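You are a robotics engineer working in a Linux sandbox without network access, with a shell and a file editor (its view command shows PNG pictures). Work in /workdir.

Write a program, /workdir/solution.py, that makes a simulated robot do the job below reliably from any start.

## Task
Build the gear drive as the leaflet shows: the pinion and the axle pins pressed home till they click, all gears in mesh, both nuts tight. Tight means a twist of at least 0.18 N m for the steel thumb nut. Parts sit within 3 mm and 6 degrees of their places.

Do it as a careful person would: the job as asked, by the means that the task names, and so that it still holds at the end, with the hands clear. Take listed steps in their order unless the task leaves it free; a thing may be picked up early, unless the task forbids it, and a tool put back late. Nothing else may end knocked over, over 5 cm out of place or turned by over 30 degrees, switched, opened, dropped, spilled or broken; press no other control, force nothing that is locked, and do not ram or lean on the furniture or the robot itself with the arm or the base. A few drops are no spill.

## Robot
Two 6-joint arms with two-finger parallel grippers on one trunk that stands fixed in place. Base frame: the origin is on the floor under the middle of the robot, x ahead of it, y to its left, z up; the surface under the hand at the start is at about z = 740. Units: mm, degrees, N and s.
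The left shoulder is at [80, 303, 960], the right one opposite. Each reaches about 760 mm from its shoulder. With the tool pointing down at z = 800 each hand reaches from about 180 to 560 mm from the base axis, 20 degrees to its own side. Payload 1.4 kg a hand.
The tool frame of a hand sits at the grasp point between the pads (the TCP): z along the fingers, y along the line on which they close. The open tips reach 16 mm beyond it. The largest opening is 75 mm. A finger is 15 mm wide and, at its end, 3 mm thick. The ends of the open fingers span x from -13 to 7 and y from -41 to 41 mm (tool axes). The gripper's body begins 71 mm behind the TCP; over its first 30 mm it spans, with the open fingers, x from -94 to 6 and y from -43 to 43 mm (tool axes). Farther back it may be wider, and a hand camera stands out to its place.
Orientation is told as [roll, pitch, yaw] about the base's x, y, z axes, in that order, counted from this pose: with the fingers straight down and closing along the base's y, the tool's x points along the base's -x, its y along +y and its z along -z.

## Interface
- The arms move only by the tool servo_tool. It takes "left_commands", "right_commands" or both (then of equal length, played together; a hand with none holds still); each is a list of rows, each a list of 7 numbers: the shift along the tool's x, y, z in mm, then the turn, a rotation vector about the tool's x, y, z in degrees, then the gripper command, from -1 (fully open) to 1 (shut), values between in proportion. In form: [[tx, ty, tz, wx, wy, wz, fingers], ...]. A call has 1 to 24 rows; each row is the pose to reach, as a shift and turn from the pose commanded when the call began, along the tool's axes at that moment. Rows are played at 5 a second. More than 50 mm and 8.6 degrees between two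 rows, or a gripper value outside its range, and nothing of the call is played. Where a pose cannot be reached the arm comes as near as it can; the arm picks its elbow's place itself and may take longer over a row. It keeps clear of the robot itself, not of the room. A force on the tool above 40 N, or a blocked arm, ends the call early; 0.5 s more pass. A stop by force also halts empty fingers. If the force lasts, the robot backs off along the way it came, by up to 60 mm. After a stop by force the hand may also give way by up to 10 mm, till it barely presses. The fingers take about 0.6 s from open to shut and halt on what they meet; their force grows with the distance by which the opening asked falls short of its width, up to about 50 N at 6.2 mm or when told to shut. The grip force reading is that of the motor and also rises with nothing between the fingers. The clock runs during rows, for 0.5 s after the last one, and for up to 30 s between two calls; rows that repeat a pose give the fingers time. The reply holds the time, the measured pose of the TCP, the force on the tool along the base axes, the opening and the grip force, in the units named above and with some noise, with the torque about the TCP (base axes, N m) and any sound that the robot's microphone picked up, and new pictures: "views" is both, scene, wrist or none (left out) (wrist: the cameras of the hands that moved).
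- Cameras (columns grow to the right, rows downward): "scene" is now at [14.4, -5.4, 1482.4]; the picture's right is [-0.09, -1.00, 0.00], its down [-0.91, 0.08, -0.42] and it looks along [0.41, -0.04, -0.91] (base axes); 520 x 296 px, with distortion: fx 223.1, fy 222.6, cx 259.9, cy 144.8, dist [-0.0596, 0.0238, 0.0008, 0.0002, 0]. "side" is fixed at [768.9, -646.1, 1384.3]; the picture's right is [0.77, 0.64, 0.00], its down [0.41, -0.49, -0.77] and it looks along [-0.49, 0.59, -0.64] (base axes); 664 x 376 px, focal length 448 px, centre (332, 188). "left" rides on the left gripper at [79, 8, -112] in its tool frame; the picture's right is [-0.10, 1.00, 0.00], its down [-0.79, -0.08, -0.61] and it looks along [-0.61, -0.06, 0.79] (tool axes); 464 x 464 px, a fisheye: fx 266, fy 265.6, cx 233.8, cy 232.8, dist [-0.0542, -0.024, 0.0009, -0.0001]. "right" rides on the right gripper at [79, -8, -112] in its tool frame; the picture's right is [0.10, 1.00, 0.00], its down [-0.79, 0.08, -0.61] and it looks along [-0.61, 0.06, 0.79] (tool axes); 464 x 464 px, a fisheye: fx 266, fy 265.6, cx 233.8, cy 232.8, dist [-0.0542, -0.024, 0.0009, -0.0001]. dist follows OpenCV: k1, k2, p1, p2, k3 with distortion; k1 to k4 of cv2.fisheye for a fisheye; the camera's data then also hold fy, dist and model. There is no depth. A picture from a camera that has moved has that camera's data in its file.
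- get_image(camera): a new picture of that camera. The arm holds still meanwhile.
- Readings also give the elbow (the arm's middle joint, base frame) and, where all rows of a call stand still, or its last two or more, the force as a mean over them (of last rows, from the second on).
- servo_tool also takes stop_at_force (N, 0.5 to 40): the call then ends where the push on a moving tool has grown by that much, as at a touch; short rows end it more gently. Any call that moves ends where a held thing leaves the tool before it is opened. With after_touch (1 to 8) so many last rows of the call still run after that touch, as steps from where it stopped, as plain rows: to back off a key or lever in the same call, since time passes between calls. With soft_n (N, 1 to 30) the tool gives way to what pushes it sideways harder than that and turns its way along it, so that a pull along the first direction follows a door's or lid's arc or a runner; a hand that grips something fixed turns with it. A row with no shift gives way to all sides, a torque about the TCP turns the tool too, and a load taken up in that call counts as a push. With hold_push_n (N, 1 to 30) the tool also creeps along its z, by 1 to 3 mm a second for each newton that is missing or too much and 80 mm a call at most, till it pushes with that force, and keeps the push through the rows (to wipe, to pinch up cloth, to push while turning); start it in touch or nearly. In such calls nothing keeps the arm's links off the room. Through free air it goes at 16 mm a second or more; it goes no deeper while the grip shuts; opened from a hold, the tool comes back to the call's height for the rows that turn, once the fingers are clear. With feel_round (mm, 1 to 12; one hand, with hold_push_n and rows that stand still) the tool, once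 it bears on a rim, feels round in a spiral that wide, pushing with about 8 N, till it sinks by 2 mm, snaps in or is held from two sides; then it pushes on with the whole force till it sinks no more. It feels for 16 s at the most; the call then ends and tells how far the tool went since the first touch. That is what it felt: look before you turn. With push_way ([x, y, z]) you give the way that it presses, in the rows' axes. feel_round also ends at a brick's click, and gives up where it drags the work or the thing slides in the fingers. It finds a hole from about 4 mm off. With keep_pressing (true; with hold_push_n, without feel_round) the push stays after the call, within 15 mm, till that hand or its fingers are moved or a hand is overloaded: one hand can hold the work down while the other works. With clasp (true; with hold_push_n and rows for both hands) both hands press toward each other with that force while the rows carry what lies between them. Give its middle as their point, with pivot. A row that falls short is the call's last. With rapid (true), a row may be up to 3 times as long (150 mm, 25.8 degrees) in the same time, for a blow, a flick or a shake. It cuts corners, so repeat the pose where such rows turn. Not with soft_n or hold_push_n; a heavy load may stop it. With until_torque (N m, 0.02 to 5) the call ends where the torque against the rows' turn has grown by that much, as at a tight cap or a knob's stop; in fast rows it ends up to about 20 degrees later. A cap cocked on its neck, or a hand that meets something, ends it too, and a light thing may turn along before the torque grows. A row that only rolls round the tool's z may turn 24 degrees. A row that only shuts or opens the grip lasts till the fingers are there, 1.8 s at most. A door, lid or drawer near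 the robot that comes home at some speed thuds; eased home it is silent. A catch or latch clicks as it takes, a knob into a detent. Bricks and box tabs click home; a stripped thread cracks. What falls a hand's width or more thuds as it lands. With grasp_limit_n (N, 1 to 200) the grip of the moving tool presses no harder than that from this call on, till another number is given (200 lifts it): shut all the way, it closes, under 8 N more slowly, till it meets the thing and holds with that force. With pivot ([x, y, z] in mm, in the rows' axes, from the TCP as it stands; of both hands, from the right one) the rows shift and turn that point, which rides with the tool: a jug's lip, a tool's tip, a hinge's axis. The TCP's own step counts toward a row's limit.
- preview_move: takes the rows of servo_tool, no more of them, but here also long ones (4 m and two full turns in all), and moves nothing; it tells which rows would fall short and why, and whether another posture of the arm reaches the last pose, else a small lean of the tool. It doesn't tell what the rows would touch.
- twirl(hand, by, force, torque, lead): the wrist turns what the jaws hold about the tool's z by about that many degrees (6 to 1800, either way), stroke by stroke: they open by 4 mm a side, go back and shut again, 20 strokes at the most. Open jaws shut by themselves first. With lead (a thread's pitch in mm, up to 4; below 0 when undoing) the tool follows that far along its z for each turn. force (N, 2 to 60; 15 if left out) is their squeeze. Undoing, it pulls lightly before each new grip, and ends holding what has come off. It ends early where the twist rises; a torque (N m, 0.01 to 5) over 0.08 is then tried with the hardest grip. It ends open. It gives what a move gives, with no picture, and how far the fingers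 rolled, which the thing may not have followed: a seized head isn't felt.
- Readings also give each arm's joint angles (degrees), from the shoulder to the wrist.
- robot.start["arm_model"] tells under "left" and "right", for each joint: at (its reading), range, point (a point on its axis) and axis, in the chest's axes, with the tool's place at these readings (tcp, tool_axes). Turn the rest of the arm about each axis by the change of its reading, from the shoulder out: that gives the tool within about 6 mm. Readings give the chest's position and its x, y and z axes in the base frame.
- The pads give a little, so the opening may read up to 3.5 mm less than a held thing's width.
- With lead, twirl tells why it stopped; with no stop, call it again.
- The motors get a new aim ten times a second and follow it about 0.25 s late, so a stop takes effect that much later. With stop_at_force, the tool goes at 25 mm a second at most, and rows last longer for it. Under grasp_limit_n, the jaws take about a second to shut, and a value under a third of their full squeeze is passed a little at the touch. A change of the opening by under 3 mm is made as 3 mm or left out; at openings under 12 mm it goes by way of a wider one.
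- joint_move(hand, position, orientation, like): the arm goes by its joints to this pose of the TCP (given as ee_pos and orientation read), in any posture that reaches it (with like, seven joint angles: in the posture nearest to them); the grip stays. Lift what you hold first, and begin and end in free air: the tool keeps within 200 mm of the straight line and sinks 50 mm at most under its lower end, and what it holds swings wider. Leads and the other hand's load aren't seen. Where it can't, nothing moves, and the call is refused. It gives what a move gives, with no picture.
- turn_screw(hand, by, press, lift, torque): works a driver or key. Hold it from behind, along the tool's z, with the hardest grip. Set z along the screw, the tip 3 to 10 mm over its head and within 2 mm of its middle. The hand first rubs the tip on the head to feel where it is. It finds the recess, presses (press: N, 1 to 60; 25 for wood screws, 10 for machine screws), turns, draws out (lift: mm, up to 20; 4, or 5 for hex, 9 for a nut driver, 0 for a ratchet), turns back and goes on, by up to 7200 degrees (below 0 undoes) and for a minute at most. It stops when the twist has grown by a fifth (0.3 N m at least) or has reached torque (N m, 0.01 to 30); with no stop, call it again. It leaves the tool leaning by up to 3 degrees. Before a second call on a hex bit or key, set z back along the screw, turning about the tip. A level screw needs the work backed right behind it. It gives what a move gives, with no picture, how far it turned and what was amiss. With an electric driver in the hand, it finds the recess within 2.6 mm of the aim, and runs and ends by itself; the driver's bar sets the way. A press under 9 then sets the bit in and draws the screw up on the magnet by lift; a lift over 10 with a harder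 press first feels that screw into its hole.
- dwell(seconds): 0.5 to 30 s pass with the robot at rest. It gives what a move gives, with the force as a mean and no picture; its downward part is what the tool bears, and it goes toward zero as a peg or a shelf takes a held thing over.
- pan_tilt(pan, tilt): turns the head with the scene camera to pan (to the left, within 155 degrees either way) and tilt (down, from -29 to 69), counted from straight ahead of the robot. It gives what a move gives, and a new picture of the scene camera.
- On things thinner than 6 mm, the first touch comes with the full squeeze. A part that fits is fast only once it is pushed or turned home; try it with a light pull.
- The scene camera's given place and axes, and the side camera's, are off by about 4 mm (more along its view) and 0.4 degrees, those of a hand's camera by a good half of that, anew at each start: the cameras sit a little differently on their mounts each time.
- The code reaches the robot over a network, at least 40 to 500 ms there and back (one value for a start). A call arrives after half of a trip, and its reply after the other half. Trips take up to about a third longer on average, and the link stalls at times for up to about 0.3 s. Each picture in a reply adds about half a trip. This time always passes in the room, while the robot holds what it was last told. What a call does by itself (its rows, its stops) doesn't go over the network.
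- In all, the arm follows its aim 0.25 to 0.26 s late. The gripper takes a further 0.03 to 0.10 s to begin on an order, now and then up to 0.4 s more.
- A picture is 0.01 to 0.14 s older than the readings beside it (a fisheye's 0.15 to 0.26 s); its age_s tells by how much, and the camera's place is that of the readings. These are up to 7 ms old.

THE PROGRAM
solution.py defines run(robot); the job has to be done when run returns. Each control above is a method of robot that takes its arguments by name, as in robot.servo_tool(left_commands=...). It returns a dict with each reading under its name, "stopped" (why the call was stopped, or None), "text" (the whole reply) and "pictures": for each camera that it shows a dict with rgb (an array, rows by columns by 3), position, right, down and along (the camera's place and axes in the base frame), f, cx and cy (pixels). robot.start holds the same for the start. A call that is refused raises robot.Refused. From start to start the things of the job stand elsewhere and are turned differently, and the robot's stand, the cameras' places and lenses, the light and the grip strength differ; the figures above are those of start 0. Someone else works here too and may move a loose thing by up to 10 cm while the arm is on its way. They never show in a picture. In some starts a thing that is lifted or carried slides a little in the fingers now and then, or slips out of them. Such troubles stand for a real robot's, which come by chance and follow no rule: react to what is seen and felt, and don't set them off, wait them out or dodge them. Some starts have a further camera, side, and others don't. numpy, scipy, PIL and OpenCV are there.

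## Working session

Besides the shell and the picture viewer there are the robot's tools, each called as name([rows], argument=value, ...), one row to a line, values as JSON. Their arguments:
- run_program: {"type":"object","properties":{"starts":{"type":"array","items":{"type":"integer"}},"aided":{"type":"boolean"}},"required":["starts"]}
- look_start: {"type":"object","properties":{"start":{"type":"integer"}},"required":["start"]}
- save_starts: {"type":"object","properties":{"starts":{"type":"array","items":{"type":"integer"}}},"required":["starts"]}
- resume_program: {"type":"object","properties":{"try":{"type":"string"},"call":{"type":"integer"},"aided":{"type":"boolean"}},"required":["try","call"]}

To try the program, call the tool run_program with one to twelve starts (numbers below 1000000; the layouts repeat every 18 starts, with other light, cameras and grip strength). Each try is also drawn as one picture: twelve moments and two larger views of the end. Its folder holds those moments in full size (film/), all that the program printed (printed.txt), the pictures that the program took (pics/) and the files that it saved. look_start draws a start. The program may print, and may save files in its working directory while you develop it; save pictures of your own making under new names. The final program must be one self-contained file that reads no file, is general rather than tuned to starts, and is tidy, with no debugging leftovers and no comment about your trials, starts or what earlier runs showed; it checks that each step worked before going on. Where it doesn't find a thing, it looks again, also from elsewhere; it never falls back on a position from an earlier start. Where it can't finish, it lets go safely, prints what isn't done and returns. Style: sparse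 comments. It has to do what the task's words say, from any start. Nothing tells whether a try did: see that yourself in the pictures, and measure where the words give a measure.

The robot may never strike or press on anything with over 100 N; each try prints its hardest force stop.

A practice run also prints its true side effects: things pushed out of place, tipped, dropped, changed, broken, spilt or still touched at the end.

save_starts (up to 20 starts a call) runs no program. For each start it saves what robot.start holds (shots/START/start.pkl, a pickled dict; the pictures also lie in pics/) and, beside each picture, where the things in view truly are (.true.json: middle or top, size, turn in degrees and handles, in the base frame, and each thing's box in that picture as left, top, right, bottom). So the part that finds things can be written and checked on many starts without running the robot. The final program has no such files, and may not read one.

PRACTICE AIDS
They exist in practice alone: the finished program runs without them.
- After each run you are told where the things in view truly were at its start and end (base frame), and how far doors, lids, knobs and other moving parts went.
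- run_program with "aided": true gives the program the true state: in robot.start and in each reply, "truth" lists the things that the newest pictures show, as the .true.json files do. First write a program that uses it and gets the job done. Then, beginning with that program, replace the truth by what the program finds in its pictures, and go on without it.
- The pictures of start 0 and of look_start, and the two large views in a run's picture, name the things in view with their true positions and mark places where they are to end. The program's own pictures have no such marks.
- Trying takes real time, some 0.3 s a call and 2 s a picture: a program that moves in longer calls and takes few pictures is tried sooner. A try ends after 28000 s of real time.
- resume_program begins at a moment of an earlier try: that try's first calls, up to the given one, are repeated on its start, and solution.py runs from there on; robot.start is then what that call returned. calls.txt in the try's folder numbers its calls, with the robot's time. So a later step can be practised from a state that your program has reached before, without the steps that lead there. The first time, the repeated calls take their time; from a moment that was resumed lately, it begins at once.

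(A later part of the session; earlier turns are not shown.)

```bash
cd /workdir && cat src/j_work.py
```

```text
# ---------------------------------------------------------------- handling parts

TILTS = np.array([-35, -25, -16, -8, 0, 8, 16, 25, 33, 40, 47, 54])
SPOTS = [(90, -110), (300, -100), (300, 110), (90, 130)]


@dataclass
class Seat:
    """Where a part belongs. Its foot meets its mate at the height mouth, and is in once it is depth below it.

    It gets below deepest unpressed only beside its mate. pitch is the turn after which it fits again, 0 for any.
    """
    pose: np.ndarray
    mouth: float
    pitch: float = 0
    depth: float = 4
    deepest: float = np.inf
    clicks: bool = False

    @property
    def lift(self):
        return self.mouth - self.pose[2, 3]


@dataclass
class Grasp:
    cost: float
    arm: Arm = None
    thing: Thing = None
    grip: Grip = None
    yaw: float = 0
    tilt: float = 0

    @property
    def pose(self):
        thing = self.thing
        start = thing.pose if thing.shape.keyed or thing.astray else frame(thing.pose[:3, 3])
        return start @ self.grip.hand(self.yaw, self.tilt)


@dataclass(eq=False)
class Held:
    """A part in the fingers, with its pose in the hand's frame now and as it was taken, or as it was last felt."""
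    shape: Shape
    grip: Grip
    pose: np.ndarray
    taken: np.ndarray
    felt: bool = False


def slips(ahead=(0,), up=(0,), tips=(0,)):
    """Small motions that the fingers leave a part: ahead, up, and tipping about the line on which they close."""
    return grid(ahead, [0], up, [0], tips, [0])


def overlap(hand, shape, pose):
    """How far the fingertips reach below the top of a part."""
    return moved(pose, surface(shape.cylinders))[:, 2].max() - moved(hand, FINGERTIPS)[:, 2].min()


class Worker(Bench):
    """Finds, takes and sets parts."""

    def look(self, arm):
        view = arm.view()
        self.sight_plate(arm, view)
        return view

    def look_at(self, spot, arm=None, height=200, scatter=0, unlike=(), tilt=0):
        """A picture of this spot from above, far from those in unlike; None where the arm cannot take one."""
        arm = arm or self.arms[int(moved(inverse(self.arms[0].chain.stand), (*spot[:2], 0))[1] < 0)]
        for _ in range(3):
            joints, options = self.viewpoints(arm, [spot], (-30, -20, -10, 0, 10, 20, 30, 40), height)
            if not len(joints):
                break
            costs = abs(joints[:, 5]) / 3 + abs(options[:, 2] - tilt) + self.random.uniform(0, scatter, len(joints))
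            if unlike:
                eyes = moved(arm.chain.pose(joints), arm.mount[None, :3, 3])
                costs -= norm(eyes - [view.pose[:3, 3] for view in unlike]).min(1)
            with suppress(Trouble):
                self.use(arm)
                self.travel(arm, joints[costs.argmin()], hold=3, opening=75)
                return self.look(arm)
        return None

    def survey(self, arm, scatter=0):
        """Pictures of this arm's half of the mat."""
        spots = np.array(SPOTS) * (-1 if arm.side == 'left' else 1, 1) + self.random.uniform(-scatter, scatter, (4, 2))
        return [view for spot in spots if (view := self.look_at(spot, arm, 200 - scatter, scatter))]

    def prepare(self):
        self.find_stand()
        views = []
        for arm in self.arms:
            self.calibrate(arm)
            views += self.survey(arm)
        for arm in self.arms:
            arm.chain.base = twist(sum(other.chain.errors[:6] for other in self.arms) / 3) @ arm.chain.stand
        self.update(views, strict=False)
        for score, pose in candidates(STAND, views):
            if score > 0.4 and self.vacant(pose[:3, 3]):
                self.things.append(Thing(STAND, pose, True))
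        for scatter, arm in product((30, 60), self.arms[::-1]):
            if not all(map(self.all_found, PARTS)) and (views := self.survey(arm, scatter)):
                self.update(views, 260, strict=False)
        self.things += [Thing(RESTS, bar.pose, True) for bar in self.loose(BAR) if bar.shape is BAR]

    def all_found(self, shape):
        return len(self.loose(shape)) >= self.wanted[shape.name]

    def hunt(self, shape, views):
        """Searches for a part that has fallen over or onto something: by its colour, then by its outline from near."""
        def clues(views):
            solids = [(thing.pose, thing.shape.cylinders) for thing in known] + [(np.eye(4), Plate.fittings)]
            return [evidence(view, shape, solids) for view in views]

        def guess(views, clues, place):
            score, pose = fit_blob(shape, views, clues, place)
            if score and shape is PIN and upturned_pin(views, pose) > 0:
                pose = pose @ PIN.flip
            inside = score and shape is PIN and min(thing.gap(middle(pose)) for thing in known) < 0
            return (0 if inside else score), pose

        def middle(pose):
            return moved(pose, surface(shape.cylinders)).mean(0)

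        known = [thing for thing in [self.plate] + self.things if not thing.lost]
        far, best = clues(views), (0.3 if shape is PIN else 0.36, None)
        guesses = [guess(views, far, place) for place in blobs(views, far)[:6]]
        for score, pose in sorted(guesses, key=lambda pair: -pair[0])[:3]:
            trace('blob', score, pose is not None and pose[:3, 3])
            if score < max(0.15, best[0] - 0.2):
                break
            place, near = middle(pose), []
            for _ in range(4):
                if view := self.look_at(place, None, 110 + place[2], 20, near):
                    near.append(view)
                    self.update([view], 260)
                if self.all_found(shape):
                    return
            best = max(best, guess(near, clues(near), place), key=lambda pair: pair[0])
            trace('stray', best[0], best[1] is not None and (best[1][:3, 3], best[1][:3, 2]))
        if best[1] is not None:
            self.register(Thing(shape, best[1], astray=True))

    def check_holders(self):
        """A pin that slips as it is lifted drops back into its holder, where it takes several pictures to tell."""
        holders, views = [thing for thing in self.things if thing.shape is HOLDER], []
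        for _ in range(4):
            views += filter(None, [self.look_at(holders[-1].pose[:2, 3], None, 150, 20, views)])
        for holder in holders:
            shares = [self.confirm([view], Thing(PIN, holder.pose)) for view in views]
            trace('holder', holder.pose[:2, 3], shares)
            if self.lost(PIN) and np.median([0.4] + [share for share in shares if share is not None]) > 0.42:
                self.things.remove(holder)
                self.register(Thing(STOOD_PIN, holder.pose))

    def seek(self, shape):
        """The loose things of a kind. Looks for those that are gone, first where they were."""
        if shape is PIN and any(thing.shape is PIN for thing in self.lost(PIN)):
            self.check_holders()
        views = []
        for thing in self.lost(shape):
            for scatter in (0, 50, 50):
                spot = thing.pose[:2, 3] + self.random.uniform(-scatter, scatter, 2)
                if not self.all_found(shape) and (view := self.look_at(spot, None, 180, scatter)):
                    views.append(view)
                    self.update(views[-3:], 400)
        for scatter in (0, 40, 60):
            for arm in self.arms:
                if not self.all_found(shape) and (seen := self.survey(arm, scatter)):
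                    views += seen
                    self.update(seen, strict=not scatter)
            if views and not self.all_found(shape):
                self.hunt(shape, views[-14:])
            if self.loose(shape):
                return self.loose(shape)
        raise Trouble(f'no {shape.name} is to be seen')

    def check_nuts(self, nuts, scatter):
        """From straight above a nut looks the same either way up, so each is looked at aslant."""
        for nut in nuts:
            if not nut.astray and (view := self.look_at(nut.pose[:2, 3], None, 80, scatter, tilt=30)):
                self.update([view], 260)
        return not any(nut.lost or nut not in self.things for nut in nuts)

    def sight_held(self, arm, view, start, spread, scan=()):
        """Where the picture shows the part to be in the hand, in whose shade a pale part may look dark."""
        def model(eye, coarse):
            edges = shape.edges(eye, coarse)
            edges[:, 9:] *= coarse or shape.step != LIGHT
            return edges

        shape, hand, view = arm.held.shape, inverse(start), copy(view)
        pivot = frame(moved(hand, PAD)[2] * UP, hand_yaw(hand) * UP)
        view.held, view.opening = [], view.opening + 1.4
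        found = measure(view, shape, model, inverse(arm.mount) @ start, spread, pivot, scan=scan)
        return arm.mount @ found.pose, found

    def holds(self, arm):
        return arm.opening > 0.7 * arm.held.grip.width - 1

    def check_hold(self, arm):
        """Looks at the plate and at the part in the fingers, which may have slid."""
        held = arm.held
        if not self.holds(arm):
            raise Trouble(f'the {held.shape.name} has slipped out of the fingers')
        view = self.look(arm)
        pose, found = self.sight_held(arm, view, held.taken, (0.5, 0.4, 1.2, 0.3, 0.6, 1.5))
        if found.share > 0.35:
            held.pose = pose
        shape = held.shape
        scan = slips(up=(0,) if held.felt else np.arange(-12, 5, 1.5), tips=shape.tips)
        spread = (1.2, 0.5, 0.5 if held.felt else 5, 0.4, max(3, max(shape.tips) / 2), 2)
        slid, other = self.sight_held(arm, view, held.taken, spread, scan)
        far = norm(other.values[:3]) > 2 or abs(other.values[4]) > 2
        if far and other.share > SURE and shape.rating(view, other) > shape.convincing * shape.rating(view, found) + 2:
            trace('slid', untwist(inverse(held.taken) @ slid), shape.rating(view, found), shape.rating(view, other), other.share)
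            held.pose = held.taken = slid

    def effort(self, arm, poses, lift, grip, without=()):
        """How awkward it is to work in each pose and to rise from it; infinite where it cannot be done."""
        joints, good = arm.chain.reach(poses)
        costs = np.full(len(poses), np.inf)
        if good.any():
            poses, joints, points = poses[good], joints[good], hand_points(round(grip.opening))
            higher, solved = arm.chain.solve(raised(poses, lift), joints)
            gaps = self.grip_gap(arm, poses, grip, without)
            wrist = moved(arm.chain.stand, arm.chain.links(joints)[1][:, 3:])[..., 2].min(1)
            possible = (solved & arm.chain.roomy(higher) & (gaps > 1.8) & (wrist > 85)
                        & (moved(poses, points)[..., 2].min(1) > 2))
            strain = np.maximum(0, 65 - higher[:, 2]) / 2 + np.maximum(0, abs(higher[:, 5]) - 60) / 5
            to_plinth = box_gap(moved(arm.chain.read(joints), points), *PLINTH).min(1)
            sight = moved(inverse(arm.chain.base) @ poses, [PAD, arm.mount[:3, 3]]).swapaxes(0, 1)
            risk = (np.interp(to_plinth, (-20, 0, 7, 16), (400, 150, 30, 0)) + 30 * behind_plinth(*sight)
                    + 25 * arm.misgiving(poses))
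            costs[good] = np.where(possible, strain + risk + 60 / np.maximum(gaps, 1), np.inf)
        return costs

    def plan(self, thing, seat=None):
        """The best grasp of a thing with which it also goes to its seat, if one is given."""
        best = Grasp(np.inf)
        for arm in self.arms:
            for grip in thing.shape.grips:
                if grip.cost >= best.cost or grip.ahead and seat is not None:
                    continue
                hands = grip.hand(*grid(grip.yaws, TILTS).T)
                start = thing.pose if thing.shape.keyed else frame(thing.pose[:3, 3])
                costs = self.effort(arm, start @ hands, max(25, thing.shape.height - grip.floor + 12), grip, [thing])
                shallow = thing.shape.height - grip.floor <= 7
                costs = costs.reshape(-1, len(TILTS)) + (1 + shallow) * np.maximum(TILTS, -TILTS / 2) + grip.cost
                if seat is not None and costs.min() < np.inf:
                    put = self.effort(arm, seat.pose @ hands, seat.lift + 16, grip, [thing])
                    put = put.reshape(-1, len(TILTS)) + 2 * np.maximum(TILTS - 25, 0)
                    put += 100 * (abs(TILTS) > thing.shape.steepest)
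                    costs += put if thing.shape.keyed else put.min(0)
                i, j = np.unravel_index(costs.argmin(), costs.shape)
                if costs[i, j] < best.cost:
                    best = Grasp(costs[i, j], arm, thing, grip, grip.yaws[i], TILTS[j])
        return best

    def plan_rescue(self, thing):
        """The best grasp round the widest part of a thing that is astray or hemmed in, to right it the most."""
        shape = thing.shape
        _, y, radius, foot, top = np.transpose(shape.cylinders)
        width = 2 * max(abs(y) + radius)
        levels = [np.maximum((foot + top) / 2 + 2, top - 6)[radius.argmax()]]
        if shape.slender:
            levels = [*np.linspace(shape.height - 14, 12, 3), shape.height - 5, 5]
        yaws, tilts = grid(shape.grips[0].yaws, np.arange(-180, 180, 4)).T
        slants = (thing.pose @ hand_pose((0, 0, 0), yaws, tilts))[:, 2]
        level_jaws = (abs(slants[:, 1]) < 0.4) & (slants[:, 2] < -0.55)
        yaws, tilts, slants = yaws[level_jaws], tilts[level_jaws], slants[level_jaws]
        left = abs(tilts - np.clip(tilts, *shape.set_tilts))
        left = 45 * (left > 0) if shape.slender else left
        best = Grasp(np.inf)
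        for level, beyond, spare in product(levels, (0, -5, 5), (16, 6)):
            middle = moved(thing.pose, level * UP)
            ground = DECK * over_plate(middle)
            low = max(0, ground + 9.3 - middle[2])
            for arm, lift in product(self.arms, (0, 3, 6)):
                grip = Pinch(width, 0, min(spare, 75 - width), beyond=beyond,
                             middle=level * UP + (low + lift) * thing.pose[2, :3])
                hands = thing.pose @ grip.hand(yaws, tilts)
                costs = self.effort(arm, hands, 25, grip, [thing])
                costs += 4 * left + 3 * lift + 150 * abs(slants[:, 1]) + 30 * abs(slants[:, 0])
                costs[moved(hands, FINGERTIPS)[..., 2].min(1) > max(middle[2], ground + 4) - 0.3] = np.inf
                if costs.min(initial=np.inf) < best.cost:
                    best = Grasp(costs.min(), arm, thing, grip, yaws[costs.argmin()], tilts[costs.argmin()])
            if best.arm:
                break
        return best

    def straddle(self, arm, pose, over, low):
        """Gets the open fingers evenly round a part, at most low below pose; after a miss it aims off by as much."""
        offset = np.zeros(3)
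        for attempt in range(6):
            if attempt:
                hover = frame(offset) @ self.above(arm, pose, over)
                arm.glide(hover, 4, hold=0)
                arm.settle(hover, 1.5)
            descends = arm.miss(pose)[2] < -5
            for _ in range(2):
                arm.glide(frame(offset) @ pose, 2.5)
                miss = arm.miss(pose)
                if miss[2] > -1.2:
                    break
            trace('grip', attempt, miss, arm.force)
            if miss[2] + offset[2] < -4:
                break
            if norm(miss[:2]) < 2.3 + attempt / 5 and -2.5 < miss[2] < low + attempt / 8:
                return
            offset = np.clip(offset + descends * miss * (0.5, 0.5, 0.7), (-2.5, -2.5, -1), (2.5, 2.5, 4))
        raise Trouble('the fingers do not get down round a part')

    def pick(self, grasp):
        """Closes the fingers on a thing, after a look from high above it and one from close by."""
        def hover():
            return self.above(arm, grasp.pose, over)

        arm, thing, grip, shape = grasp.arm, grasp.thing, grasp.grip, grasp.thing.shape
        over = overlap(grasp.pose, shape, thing.pose) + 6
        self.use(arm)
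        way_down = self.way_up(arm, arm.chain.reach(hover())[0], 80)[::-1]
        self.travel(arm, way_down[0], hold=3, opening=grip.opening, grasp_limit_n=200)
        for near in (False, True):
            before = grasp.pose
            if near:
                arm.follow(way_down[1:] or way_down, hold=0)
                arm.settle(hover(), 1.5)
            self.update([self.look(arm)], 200 if near else 280)
            if thing.lost or thing not in self.things or norm(untwist(inverse(before) @ grasp.pose)) > 15:
                raise Trouble(f'the {shape.name} is not where it was')
            if self.grip_gap(arm, grasp.pose, grip, [thing])[0] < 0.5:
                raise Trouble(f'something is in the way of the {shape.name}')
        if norm(arm.miss(hover())[:2]) > 1.5:
            arm.settle(hover(), 1.2)
        thing.lost = not thing.fixed
        if shape is STOOD_PIN:
            thing.shape = PIN
            self.things.append(Thing(HOLDER, thing.pose, True))
        self.straddle(arm, grasp.pose, over, 1.3 if 5 < grip.floor < 20 or grip.ahead else 3.5)
        arm.rest(opening=0, hold=3)
        if not -4.5 - 3 * thing.astray < arm.opening - grip.width < 1.5 + 3 * thing.astray:
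            self.let_go(arm, grip.opening, over + 10)
            raise Trouble(f'the fingers did not close on the {shape.name}')
        view = self.look(arm)
        pose = inverse(arm.pose) @ thing.pose
        pose[1, 3] -= moved(pose, moved(inverse(pose), PAD)[2] * UP + (grip.ahead, 0, 0))[1]
        arm.held = Held(shape, grip, pose, pose)
        pose, found = self.sight_held(arm, view, pose, (1.5, 0.5, 0.5, 0.4, 0.3, 3))
        if found.share > 0.35 and not thing.astray:
            arm.held.pose = arm.held.taken = pose
        self.things.remove(thing)
        self.wanted[shape.name] -= not thing.fixed
        arm.held.shape = thing.shape

    def let_go(self, arm, opening, rise):
        arm.rest(hold=1)
        arm.rest(opening=opening, hold=3)
        arm.held = None
        with suppress(Trouble):
            arm.glide(self.above(arm, arm.pose, rise), 6)

    def release(self, arm):
        held = arm.held
        self.let_go(arm, held.grip.opening, overlap(arm.pose, held.shape, self.foot(arm)) + 14)

    def foot(self, arm):
        return arm.pose @ arm.held.pose

    def height(self, arm):
        return moved(self.foot(arm), arm.held.shape.feet)[:, 2].max()

    def hand_at(self, arm, seat, yaw):
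        """The hand's pose that has the held part on its seat, looking as near toward yaw as that allows."""
        turn = wrapped(yaw - hand_yaw(seat.pose @ inverse(arm.held.pose)))
        if seat.pitch:
            turn = np.round(turn / seat.pitch) * seat.pitch
        return seat.pose @ spin(turn) @ inverse(arm.held.pose)

    def bring(self, arm, seat):
        """Carries the held part to over its seat; gives the hand's yaw there."""
        hands = self.hand_at(arm, seat, np.arange(0, 360, 5))
        costs = self.effort(arm, raised(hands, 2.5), seat.lift + 12, arm.held.grip)
        if costs.min() == np.inf:
            raise Trouble(f'the {arm.held.shape.name} cannot be brought to its place as it is held')
        hand = hands[np.argmin(costs + abs(wrapped(hand_yaw(hands) - 90)) / 30)]
        self.travel(arm, arm.chain.reach(raised(hand, seat.lift + 15))[0], settle=True)
        return hand_yaw(hand)

    def free_poses(self, arm, stance, centre):
        """Poses on the mat near centre in which the held part can be put down, with what each costs."""
        held = arm.held
        radius = max(np.hypot(x, y) + r for x, y, r, _, _ in held.shape.cylinders)
        spots = grid(np.arange(-350, 351, 35), np.arange(-165, 166, 33), [4])
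        room = np.minimum.reduce([room_gap(spots + height * UP, arm.chain.base) for height in (0, 45)]
                                 + [thing.gap(spots) for thing in self.things])
        spots = spots[room > min(radius, 45) + 18 + lean(stance) / 6] * (1, 1, 0)
        spots = spots[np.argsort(norm(spots - centre))[:40]]
        poses = frame(spots[:, None], np.outer(np.arange(0, 360, 30), UP)) @ stance
        hands = poses.reshape(-1, 4, 4) @ inverse(held.pose)
        costs = self.effort(arm, raised(hands, 4), 16, replace(held.grip, spare=16))
        good = costs < np.inf
        costs[good] += np.where(self.gap(arm, hands[good], 0, load=held) > 8, 0, np.inf)
        costs = costs.reshape(poses.shape[:2]) + (norm(spots - centre) / 12 + 60 * (abs(spots[:, 1]) > 150))[:, None]
        if lean(stance) > 80:
            costs += 40 * (1 + poses[..., 1, 2])
        elif not held.shape.keyed:
            costs[costs > costs.min(1, keepdims=True)] = np.inf
        return sorted(zip(costs[costs < np.inf], poses[costs < np.inf]), key=lambda pair: pair[0])

    def stances(self, arm):
        """Poses of the held part over a spot of the mat: as upright as the hand allows, then less so.

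        An upturned part is turned till it will settle on its foot, for which the hand has to stay higher.
        A slender one is laid down instead.
        """
        held = arm.held
        tilt = np.degrees(np.arctan2(-held.pose[0, 2], -held.pose[2, 2]))
        tips = [tilt - np.clip(tilt, *np.multiply(held.shape.set_tilts, share)) for share in (1, 0.8, 0.5)]
        if held.shape.slender:
            stands = abs(tips[0]) < 3 and moved(inverse(held.pose), PAD)[2] > 25
            tips = [0] * int(stands) + [90 * np.sign(tilt)] + tips
        else:
            tips = [np.clip(tips[0], -most, most) for most in (62, 68)] + tips
        for tip in dict.fromkeys(tips if isinstance(held.grip, Pinch) else [0] + tips):
            stance = frame(turn=tip * held.pose[1, :3])
            hand = moved(stance @ inverse(held.pose), hand_points(round(held.grip.width + 16)))
            yield raised(stance, -min(moved(stance, surface(held.shape.cylinders))[:, 2].min(), hand[:, 2].min() - 1))

    def set_down(self, arm, seat=None):
        """Stands the held part on a free spot of the mat, if possible one from which it gets to its seat."""
        held, pinched = arm.held, isinstance(arm.held.grip, Pinch)
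        shape = LYING_BAR if held.shape is BAR else held.shape
        centre = np.r_[(self.foot(arm) if seat is None else seat.pose)[0, 3], -60, 0]
        choices = next(filter(None, (self.free_poses(arm, stance, centre) for stance in self.stances(arm))), None)
        if not choices:
            raise Trouble(f'there is no room to put the {shape.name} down')
        pose, tip = choices[0][1], lean(choices[0][1])
        if tip > 80 or seat is not None and not pinched:
            plan = self.plan_rescue if tip > 80 else partial(self.plan, seat=seat)
            least = np.inf
            for rank, (cost, choice) in enumerate(choices[:60]):
                if cost >= least or rank >= 14 and least < cost + 110:
                    break
                cost += plan(Thing(shape, choice, astray=tip > 80)).cost
                if cost < least:
                    least, pose = cost, choice
        self.travel(arm, arm.chain.reach(raised(pose @ inverse(held.pose), 16))[0], settle=True)
        goal = pose @ inverse(held.pose)
        if not pinched:
            self.check_hold(arm)
            goal = self.hand_at(arm, Seat(pose, 0), hand_yaw(goal))
        trace('set down', tip, pose[:3, 3], lean(goal @ FINGERS_DOWN))
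        arm.settle(raised(goal, 6), 2)
        arm.glide(raised(goal, -3), 1.5)
        thing = Thing(shape, frame((*self.foot(arm)[:2, 3], 0), heading(self.foot(arm)) * UP), lost=pinched or tip > 5)
        held.grip = replace(held.grip, spare=16)
        self.release(arm)
        self.things.append(thing)
        self.wanted[shape.name] += 1
        self.update([self.look(arm)], 200)

    def fetch(self, shape, seat):
        """Takes a part so that it can go to its seat, by way of another spot if need be; gives the arm."""
        dearest = np.inf if shape is PIN else 110
        for attempt in range(6):
            things = self.seek(shape)
            if shape is NUT and not self.check_nuts(things, 15 * attempt):
                continue
            if strays := [thing for thing in things if thing.astray]:
                things, grasp, direct = strays, self.plan_rescue(strays[0]), False
            else:
                grasp = min((self.plan(thing, seat) for thing in things), key=lambda grasp: grasp.cost)
                direct, dearest = grasp.cost < dearest, np.inf
                if not direct:
                    grasp = min((self.plan(thing) for thing in things), key=lambda grasp: grasp.cost)
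                if grasp.arm is None and shape is not PIN:
                    things[0].astray = True
                    grasp = self.plan_rescue(things[0])
            trace('plan', direct, grasp.cost, grasp.arm and grasp.arm.side, grasp.yaw, grasp.tilt)
            if grasp.cost == np.inf:
                for thing in things:
                    thing.lost = True
                break
            self.pick(grasp)
            grasp.arm.glide(self.above(grasp.arm, grasp.arm.pose, 22), 4)
            if direct:
                return grasp.arm
            self.set_down(grasp.arm, seat)
        raise Trouble(f'there is no way to take the {shape.name} to its place')

    def lose(self, shape, pose):
        """Notes that a part has to be looked for again, first round this pose."""
        self.things.append(Thing(shape, frame((*pose[:2, 3], 0)), lost=True))
        self.wanted[shape.name] += 1

    def recover(self):
        """Gets the hands empty and clear."""
        for arm in self.arms:
            for _ in range(4):
                with suppress(Trouble):
                    if arm.held and self.holds(arm):
                        self.set_down(arm)
                    elif arm.held:
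                        self.lose(arm.held.shape, self.foot(arm))
                        arm.held = None
                    if arm.grip == 1:
                        arm.rest(opening=arm.opening + 10, hold=3)
                    self.park(arm)
                    break
            if arm.held:
                raise Trouble(f'the {arm.held.shape.name} cannot be put down')
```

```bash
cd /workdir && cat src/k_job.py src/l_run.py
```

```text
# ---------------------------------------------------------------- the job

BAR_TOP = DECK + SLEEVE.height + BAR.height
PRESSES = (10, 15, 20, 25, 30)
SEARCH = [(0, 0), (0, 0), (1.2, 0), (-1.2, 0), (0, 0), (2.4, 0), (-2.4, 0), (0, 1), (0, -1), (3.6, 0), (-3.6, 0),
          (1.4, 1), (-1.4, -1), (1.4, -1), (-1.4, 1), (4.8, 0), (-4.8, 0)]
SNUG, TIGHT = 0.1, 0.31
STRIDE = 360 / 52
NUT_GRIP = replace(NUT.grips[0], spare=12)
MOTOR_SEAT = Seat(frame((RING, 0, DECK)), RING_TOP, 360)


def askew(thing):
    return thing.shape.keyed and abs(heading(thing.pose)) > 2.5


class Builder(Worker):
    """The steps of the leaflet."""

    @property
    def clicked(self):
        """Whether there has been a click since the last part was fetched."""
        return any('snap' in arm.heard for arm in self.arms)

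    def beside(self, arm, seat):
        return norm(self.foot(arm)[:2, 3] - seat.pose[:2, 3]) > 6

    def push_home(self, arm, seat):
        """Lowers the held part and presses it till it clicks or is down; tells whether it is safe to let go."""
        def over():
            trace('home', self.foot(arm)[:3, 3] - seat.pose[:3, 3], lean(self.foot(arm)), arm.force, arm.heard)
            return self.height(arm) - seat.pose[2, 3]

        shape, goal = arm.held.shape, self.hand_at(arm, seat, hand_yaw(arm.pose))
        with suppress(Trouble):
            arm.glide(goal, 4)
            if seat.clicks:
                for force in PRESSES:
                    if not self.clicked:
                        arm.press(goal, force)
            elif over() > 1.2:
                for turn in (0, 4, -4, 8, -8, 0) if shape.teeth else (0, 1.5, -1.5, 0):
                    arm.press(seat.pose @ spin(turn / len(shape.feet)) @ inverse(seat.pose) @ goal, 4)
                    if over() < 3:
                        break
        if seat.clicks and not self.clicked:
            self.check_hold(arm)
        return self.clicked or over() < max(2.5, seat.lift - 11) and not self.beside(arm, seat)

    def feel_height(self, arm, seat):
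        """Corrects the part's pose in the hand while it stands on the mouth.

        The more aslant it is seen, the more a wrong height has also put it off sideways.
        """
        held, above = arm.held, self.height(arm) - seat.mouth
        if abs(above) > 1.8 and len(held.shape.feet) == 1:
            reach = 1 + lean(FINGERS_DOWN @ held.pose) / 5
            tips = held.shape.tips if abs(above) > 3 else (0,)
            scan = slips(ahead=np.linspace(-reach, reach, 2 * int(reach) + 1), tips=tips)
            lower, spread = held.pose @ frame(-above * UP), (reach, 0.4, 0.4, 0.3, max(0.6, max(tips) / 2), 1.5)
            held.pose = held.taken = self.sight_held(arm, arm.view(), lower, spread, scan)[0]
            held.felt = True
            trace('felt', above, untwist(inverse(lower) @ held.pose))

    def insert(self, arm, seat):
        """Brings the held part past the mouth, trying spots round the likeliest one, and pushes it down."""
        yaw = self.bring(arm, seat)
        self.check_hold(arm)
        arm.settle(raised(self.hand_at(arm, seat, yaw), seat.lift + 6), 1.2)
        self.check_hold(arm)
        for attempt, aside in enumerate(SEARCH):
            goal = frame(moved(spin(yaw), (*aside, 0))) @ self.hand_at(arm, seat, yaw)
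            if attempt or norm(arm.miss(goal)[:2]) > 0.6:
                arm.settle(raised(goal, seat.lift + 6), 0.65)
            for depth in (10, 14):
                arm.glide(raised(goal, seat.lift - depth), 1.4)
                if not 1 < seat.mouth - self.height(arm) < seat.depth:
                    break
            self.check_hold(arm)
            trace('insert', attempt, self.foot(arm)[:2, 3] - seat.pose[:2, 3], self.height(arm) - seat.mouth, lean(self.foot(arm)), arm.force)
            sunk = seat.mouth - self.height(arm)
            beside = self.beside(arm, seat) or sunk > seat.deepest
            if self.clicked or sunk > seat.depth and not beside:
                if self.push_home(arm, seat):
                    return
                arm.rest()
            if not beside:
                self.feel_height(arm, seat)
            arm.glide(raised(arm.pose, max(9, seat.mouth + 7 - self.height(arm))), 3, hold=0)
        raise Trouble(f'the {arm.held.shape.name} does not go in')

    def inspect(self, shape, seat, view=None, heights=(0,)):
        """The part as pictures show it on its mate, or None. The first picture is searched at these heights."""
        turns = range(-12, 13, 4) if shape is MOTOR else (0,)
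        for scatter in (None, 0, 60):
            if scatter is not None:
                view, heights = self.look_at(seat.pose[:2, 3], None, 150, scatter), np.arange(0, seat.lift + 1, 5)
            if view:
                guesses = [Thing(shape, seat.pose @ frame(height * UP, turn * UP), True)
                           for height, turn in product(heights, turns)]
                pose, found = max((self.sight(view, guess, (0.8, 0.8, 2.5, 0.3, 0.3, 3)) for guess in guesses),
                                  key=lambda pair: pair[1].share)
                trace('inspect', pose[:3, 3] - seat.pose[:3, 3], heading(pose), found.share)
                if found.share > SURE:
                    return Thing(shape, frame(pose[:3, 3], heading(pose) * UP), True)
        return None

    def thread(self, shape, seat, thing):
        """Gets the part down on its mate, taking hold of it again if it is there as thing; gives the arm."""
        if thing is None:
            for arm in self.arms:
                arm.heard = ''
            arm = self.fetch(shape, seat)
            self.insert(arm, seat)
            return arm
        grasp = self.plan(thing, seat)
        if grasp.arm is None:
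            raise Trouble(f'the {shape.name} cannot be gripped where it is')
        self.pick(grasp)
        self.push_home(grasp.arm, seat)
        return grasp.arm

    def fallen_on(self, shape, seat):
        """The part, if it has slipped out of the fingers onto its mate."""
        for lost in self.things:
            if lost.lost and norm(lost.pose[:2, 3] - seat.pose[:2, 3]) < 12 and (thing := self.inspect(shape, seat)):
                self.things[self.things.index(lost)] = thing
                self.wanted[shape.name] -= 1
                return thing
        return None

    def leave(self, arm, seat):
        """Lets go of the part on its mate; gives it as a thing, as it is seen or else as it was felt.

        What neither shows nor has clicked as it should is lost.
        """
        shape, height = arm.held.shape, max(0, self.height(arm) - seat.pose[2, 3])
        felt = Thing(shape, frame(seat.pose[:3, 3] + height * UP, heading(self.foot(arm)) * UP), True)
        self.release(arm)
        thing = self.inspect(shape, seat, self.look(arm), {0, height} if height > 3 else (0,))
        if thing is None and seat.clicks and not self.clicked:
            return self.lose(shape, seat.pose)
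        thing = thing or felt
        if height < 1.5 and thing.pose[2, 3] < seat.pose[2, 3] + 4:
            thing.pose[2, 3] = seat.pose[2, 3]
        self.things.append(thing)
        return thing

    def place(self, shape, seat, thing=None):
        """Puts a part on its seat and makes sure that it is home; gives it as a thing."""
        presses = 0
        for _ in range(14):
            try:
                arm = self.thread(shape, seat, thing)
            except Trouble as trouble:
                trace('TROUBLE', trouble)
                why = trouble
                for arm in self.arms:
                    arm.mishaps.append(arm.pose)
                self.recover()
                if thing in self.things:
                    self.things.remove(thing)
                    self.lose(shape, seat.pose)
                thing = self.fallen_on(shape, seat)
            else:
                presses += 1
                thing, why = self.leave(arm, seat), Trouble(f'the {shape.name} does not go home')
            down = thing and thing.pose[2, 3] < seat.pose[2, 3] + 2.2 and (presses > 2 or not askew(thing))
            if thing and (self.clicked if seat.clicks else down):
                thing.pose[2, 3] = seat.pose[2, 3]
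                return thing
        raise why

    def sweep(self, nut):
        """The arm, tilt and yaws of the widest easy stroke round a nut."""
        grip, yaws = NUT_GRIP, np.arange(0, 360, STRIDE)
        best = (-np.inf, None, 0, None)
        for arm in self.arms:
            for tilt in TILTS[1:9]:
                hands = frame(nut.pose[:3, 3]) @ grip.hand(yaws, np.full(len(yaws), tilt))
                costs = self.effort(arm, hands, 16, grip, [nut])
                for count in range(5, 24, 3):
                    means = np.mean([np.roll(costs, k) for k in range(count)], 0)
                    score = 30 * np.log(count) - means.min() - abs(tilt)
                    if score > best[0]:
                        best = (score, arm, tilt, yaws[means.argmin()] - STRIDE * np.arange(count))
        if best[1] is None:
            raise Trouble('no hand can turn the nut')
        return best[1:]

    def wind(self, arm, nut, idle, fewest):
        """Turns the gripped nut on by small steps while it resists; gives the most twist that was felt beyond idle."""
        centre, start, most = frame(nut.pose[:3, 3]), arm.pose, -np.inf
        for step in range(1, 13):
            arm.follow([arm.joints_for(centre @ spin(-3.5 * step) @ inverse(centre) @ start)], hold=3)
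            torque = arm.torque[2] + np.cross(arm.pose[:3, 3] - nut.pose[:3, 3], arm.force)[2] / 1000
            trace('wind', step, torque, idle, (arm.aim - arm.motors)[5], arm.force, arm.opening)
            most = max(most, torque - idle)
            if most >= TIGHT or most <= SNUG and step >= fewest:
                break
        return most

    def run_down(self, nut):
        """Turns a nut stroke by stroke with a light grip till it resists, then tightens it with the full grip."""
        def check_grip():
            if abs(arm.opening - grip.width + 1) > 3:
                raise Trouble('the fingers are not round the nut')

        arm, tilt, yaws = self.sweep(nut)
        grip, idle, resisted = NUT_GRIP, [0.05], False
        trace('sweep', arm.side, tilt, yaws[0], yaws[-1])
        hands = grip.hand(yaws, np.full(len(yaws), tilt))
        drops = (yaws[0] - yaws) / 360 * THREAD_PITCH
        self.use(arm)
        start = frame(nut.pose[:3, 3]) @ hands[0]
        self.travel(arm, arm.chain.reach(raised(start, 16))[0], settle=True, opening=grip.opening)
        for stroke in range(int(11 * THREAD_PITCH / drops[-1])):
            seen, found = self.sight(self.look(arm), nut, (0.5, 0.5, 2, 0.2, 0.2, 1))
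            if found.share > SURE:
                nut.pose[2, 3] = np.clip(0.6 * nut.pose[2, 3] + 0.4 * (seen[2, 3] - 0.8), BAR_TOP, THREAD_TOP)
            poses = frame(nut.pose[:3, 3]) @ hands
            miss = arm.miss(poses[0])
            if not (norm(miss[:2]) < 2.5 and -3 < miss[2] < 2):
                self.straddle(arm, poses[0], 14, 2)
            trace('stroke', stroke, nut.pose[2, 3], seen[2, 3], found.share, arm.miss(poses[0]))
            testing = stroke < 3 or resisted or nut.pose[2, 3] < BAR_TOP + 1.5
            arm.rest(opening=0, hold=3, grasp_limit_n=200 if testing else 20)
            check_grip()
            load = self.wind(arm, nut, np.median(idle), 4 if resisted else 1) if testing else 0
            if load >= TIGHT:
                self.let_go(arm, grip.opening, 25)
                return
            if testing and not resisted and load <= SNUG:
                idle.append(np.median(idle) + load)
            resisted = True
            if load <= SNUG:
                ahead = wrapped(yaws - hand_yaw(arm.pose)) < -2
                with suppress(Trouble):
                    arm.follow(arm.chain.reach(raised(poses, -1.5 - drops))[0][ahead], hold=1,
                               grasp_limit_n=20, until_torque=0.15)
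                    resisted = False
                check_grip()
            done = np.argmin(abs(wrapped(yaws - hand_yaw(arm.pose))))
            trace('turned', yaws[0] - yaws[done], resisted, arm.torque[2], arm.reply['stopped'])
            nut.pose[2, 3] = max(BAR_TOP, nut.pose[2, 3] - drops[done])
            arm.rest(opening=grip.opening, hold=3)
            arm.follow(arm.chain.reach(frame(nut.pose[:3, 3]) @ hands)[0][max(done - 1, 0)::-1])
        raise Trouble('the nut does not get tight')

    def true_motor(self):
        """Turns the motor back if it has been dragged round in its ring; gives that motion."""
        motor = next(thing for thing in self.things if thing.shape is MOTOR and thing.fixed)
        self.things.remove(motor)
        motor = self.inspect(MOTOR, MOTOR_SEAT) or motor
        motor.pose[2, 3] = DECK
        self.things.append(motor)
        turned = self.place(MOTOR, MOTOR_SEAT, motor) if askew(motor) else motor
        return turned.pose @ inverse(motor.pose)

    def fit_motor(self):
        self.driver = self.place(MOTOR, MOTOR_SEAT)

    def fit_pinion(self):
        shaft = moved(self.driver.pose, (SHAFT, 0, 0))[:2]
        self.driver = self.place(PINION, Seat(frame((*shaft, DECK + 26)), DECK + 35.5, depth=3.5, clicks=True))
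        self.driver.pose = self.true_motor() @ self.driver.pose

    def fit_pin(self, k):
        self.place(PIN, Seat(frame((SOCKETS[k], 0, DECK)), SOCKET_TOP, depth=1.8, deepest=9, clicks=True))

    def fit_spacer(self, k):
        self.place(SPACERS[k], Seat(frame((SOCKETS[k], 0, SOCKET_TOP)), DECK + PIN.height))

    def fit_gear(self, k):
        turn = -wrapped(heading(self.driver.pose) - 180, 36) * 10 / 26
        pose = frame((SOCKETS[k], 0, SOCKET_TOP + SPACERS[k].height), turn * UP)
        self.driver = self.place(GEARS[k], Seat(pose, DECK + PIN.height, 360 / 26))
        if GEARS[k] is GEARS[-1]:
            self.true_motor()

    def fit_sleeve(self, k):
        self.place(SLEEVE, Seat(frame((STUDS[k], 0, DECK)), STUD_TOP))

    def fit_bar(self):
        self.place(BAR, Seat(frame((0, 0, BAR_TOP - BAR.height)), STUD_TOP, 360))

    def fit_nut(self, k):
        nut = self.place(NUT, Seat(frame((STUDS[k], 0, THREAD_TOP)), STUD_TOP))
        nut.pose[:2, 3] = STUDS[k], 0
        for attempt in range(5):
            try:
                self.run_down(nut)
                break
            except Trouble:
                trace('TROUBLE', traceback.format_exc().splitlines()[-1])
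                if attempt == 4:
                    raise
                self.recover()
        if nut.pose[2, 3] > BAR_TOP + 3:
            raise Trouble('the nut has jammed above the bar')
        if STUDS[k] == STUDS[-1]:
            self.true_motor()

    def steps(self):
        return ([('the motor', self.fit_motor), ('the pinion', self.fit_pinion)]
                + [(f'axle pin {k + 1}', partial(self.fit_pin, k)) for k in range(3)]
                + [(f'the {SPACERS[k].name}', partial(self.fit_spacer, k)) for k in range(3)]
                + [(f'the {GEARS[k].name}', partial(self.fit_gear, k)) for k in range(3)]
                + [(f'sleeve {k + 1}', partial(self.fit_sleeve, k)) for k in range(2)]
                + [('the bridge bar', self.fit_bar)]
                + [(f'thumb nut {k + 1}', partial(self.fit_nut, k)) for k in range(2)])


def run(robot):
    builder = Builder(robot)
    steps = builder.steps()
    try:
        builder.prepare()
        while steps:
            _, step = steps[0]
            step()
            del steps[0]
    except Exception as trouble:
        print(f'Stopped: {trouble}. Not fitted:', ', '.join(name for name, _ in steps))
    try:
        builder.recover()
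    except Exception as trouble:
        print(f'The hands are not empty: {trouble}.')
```

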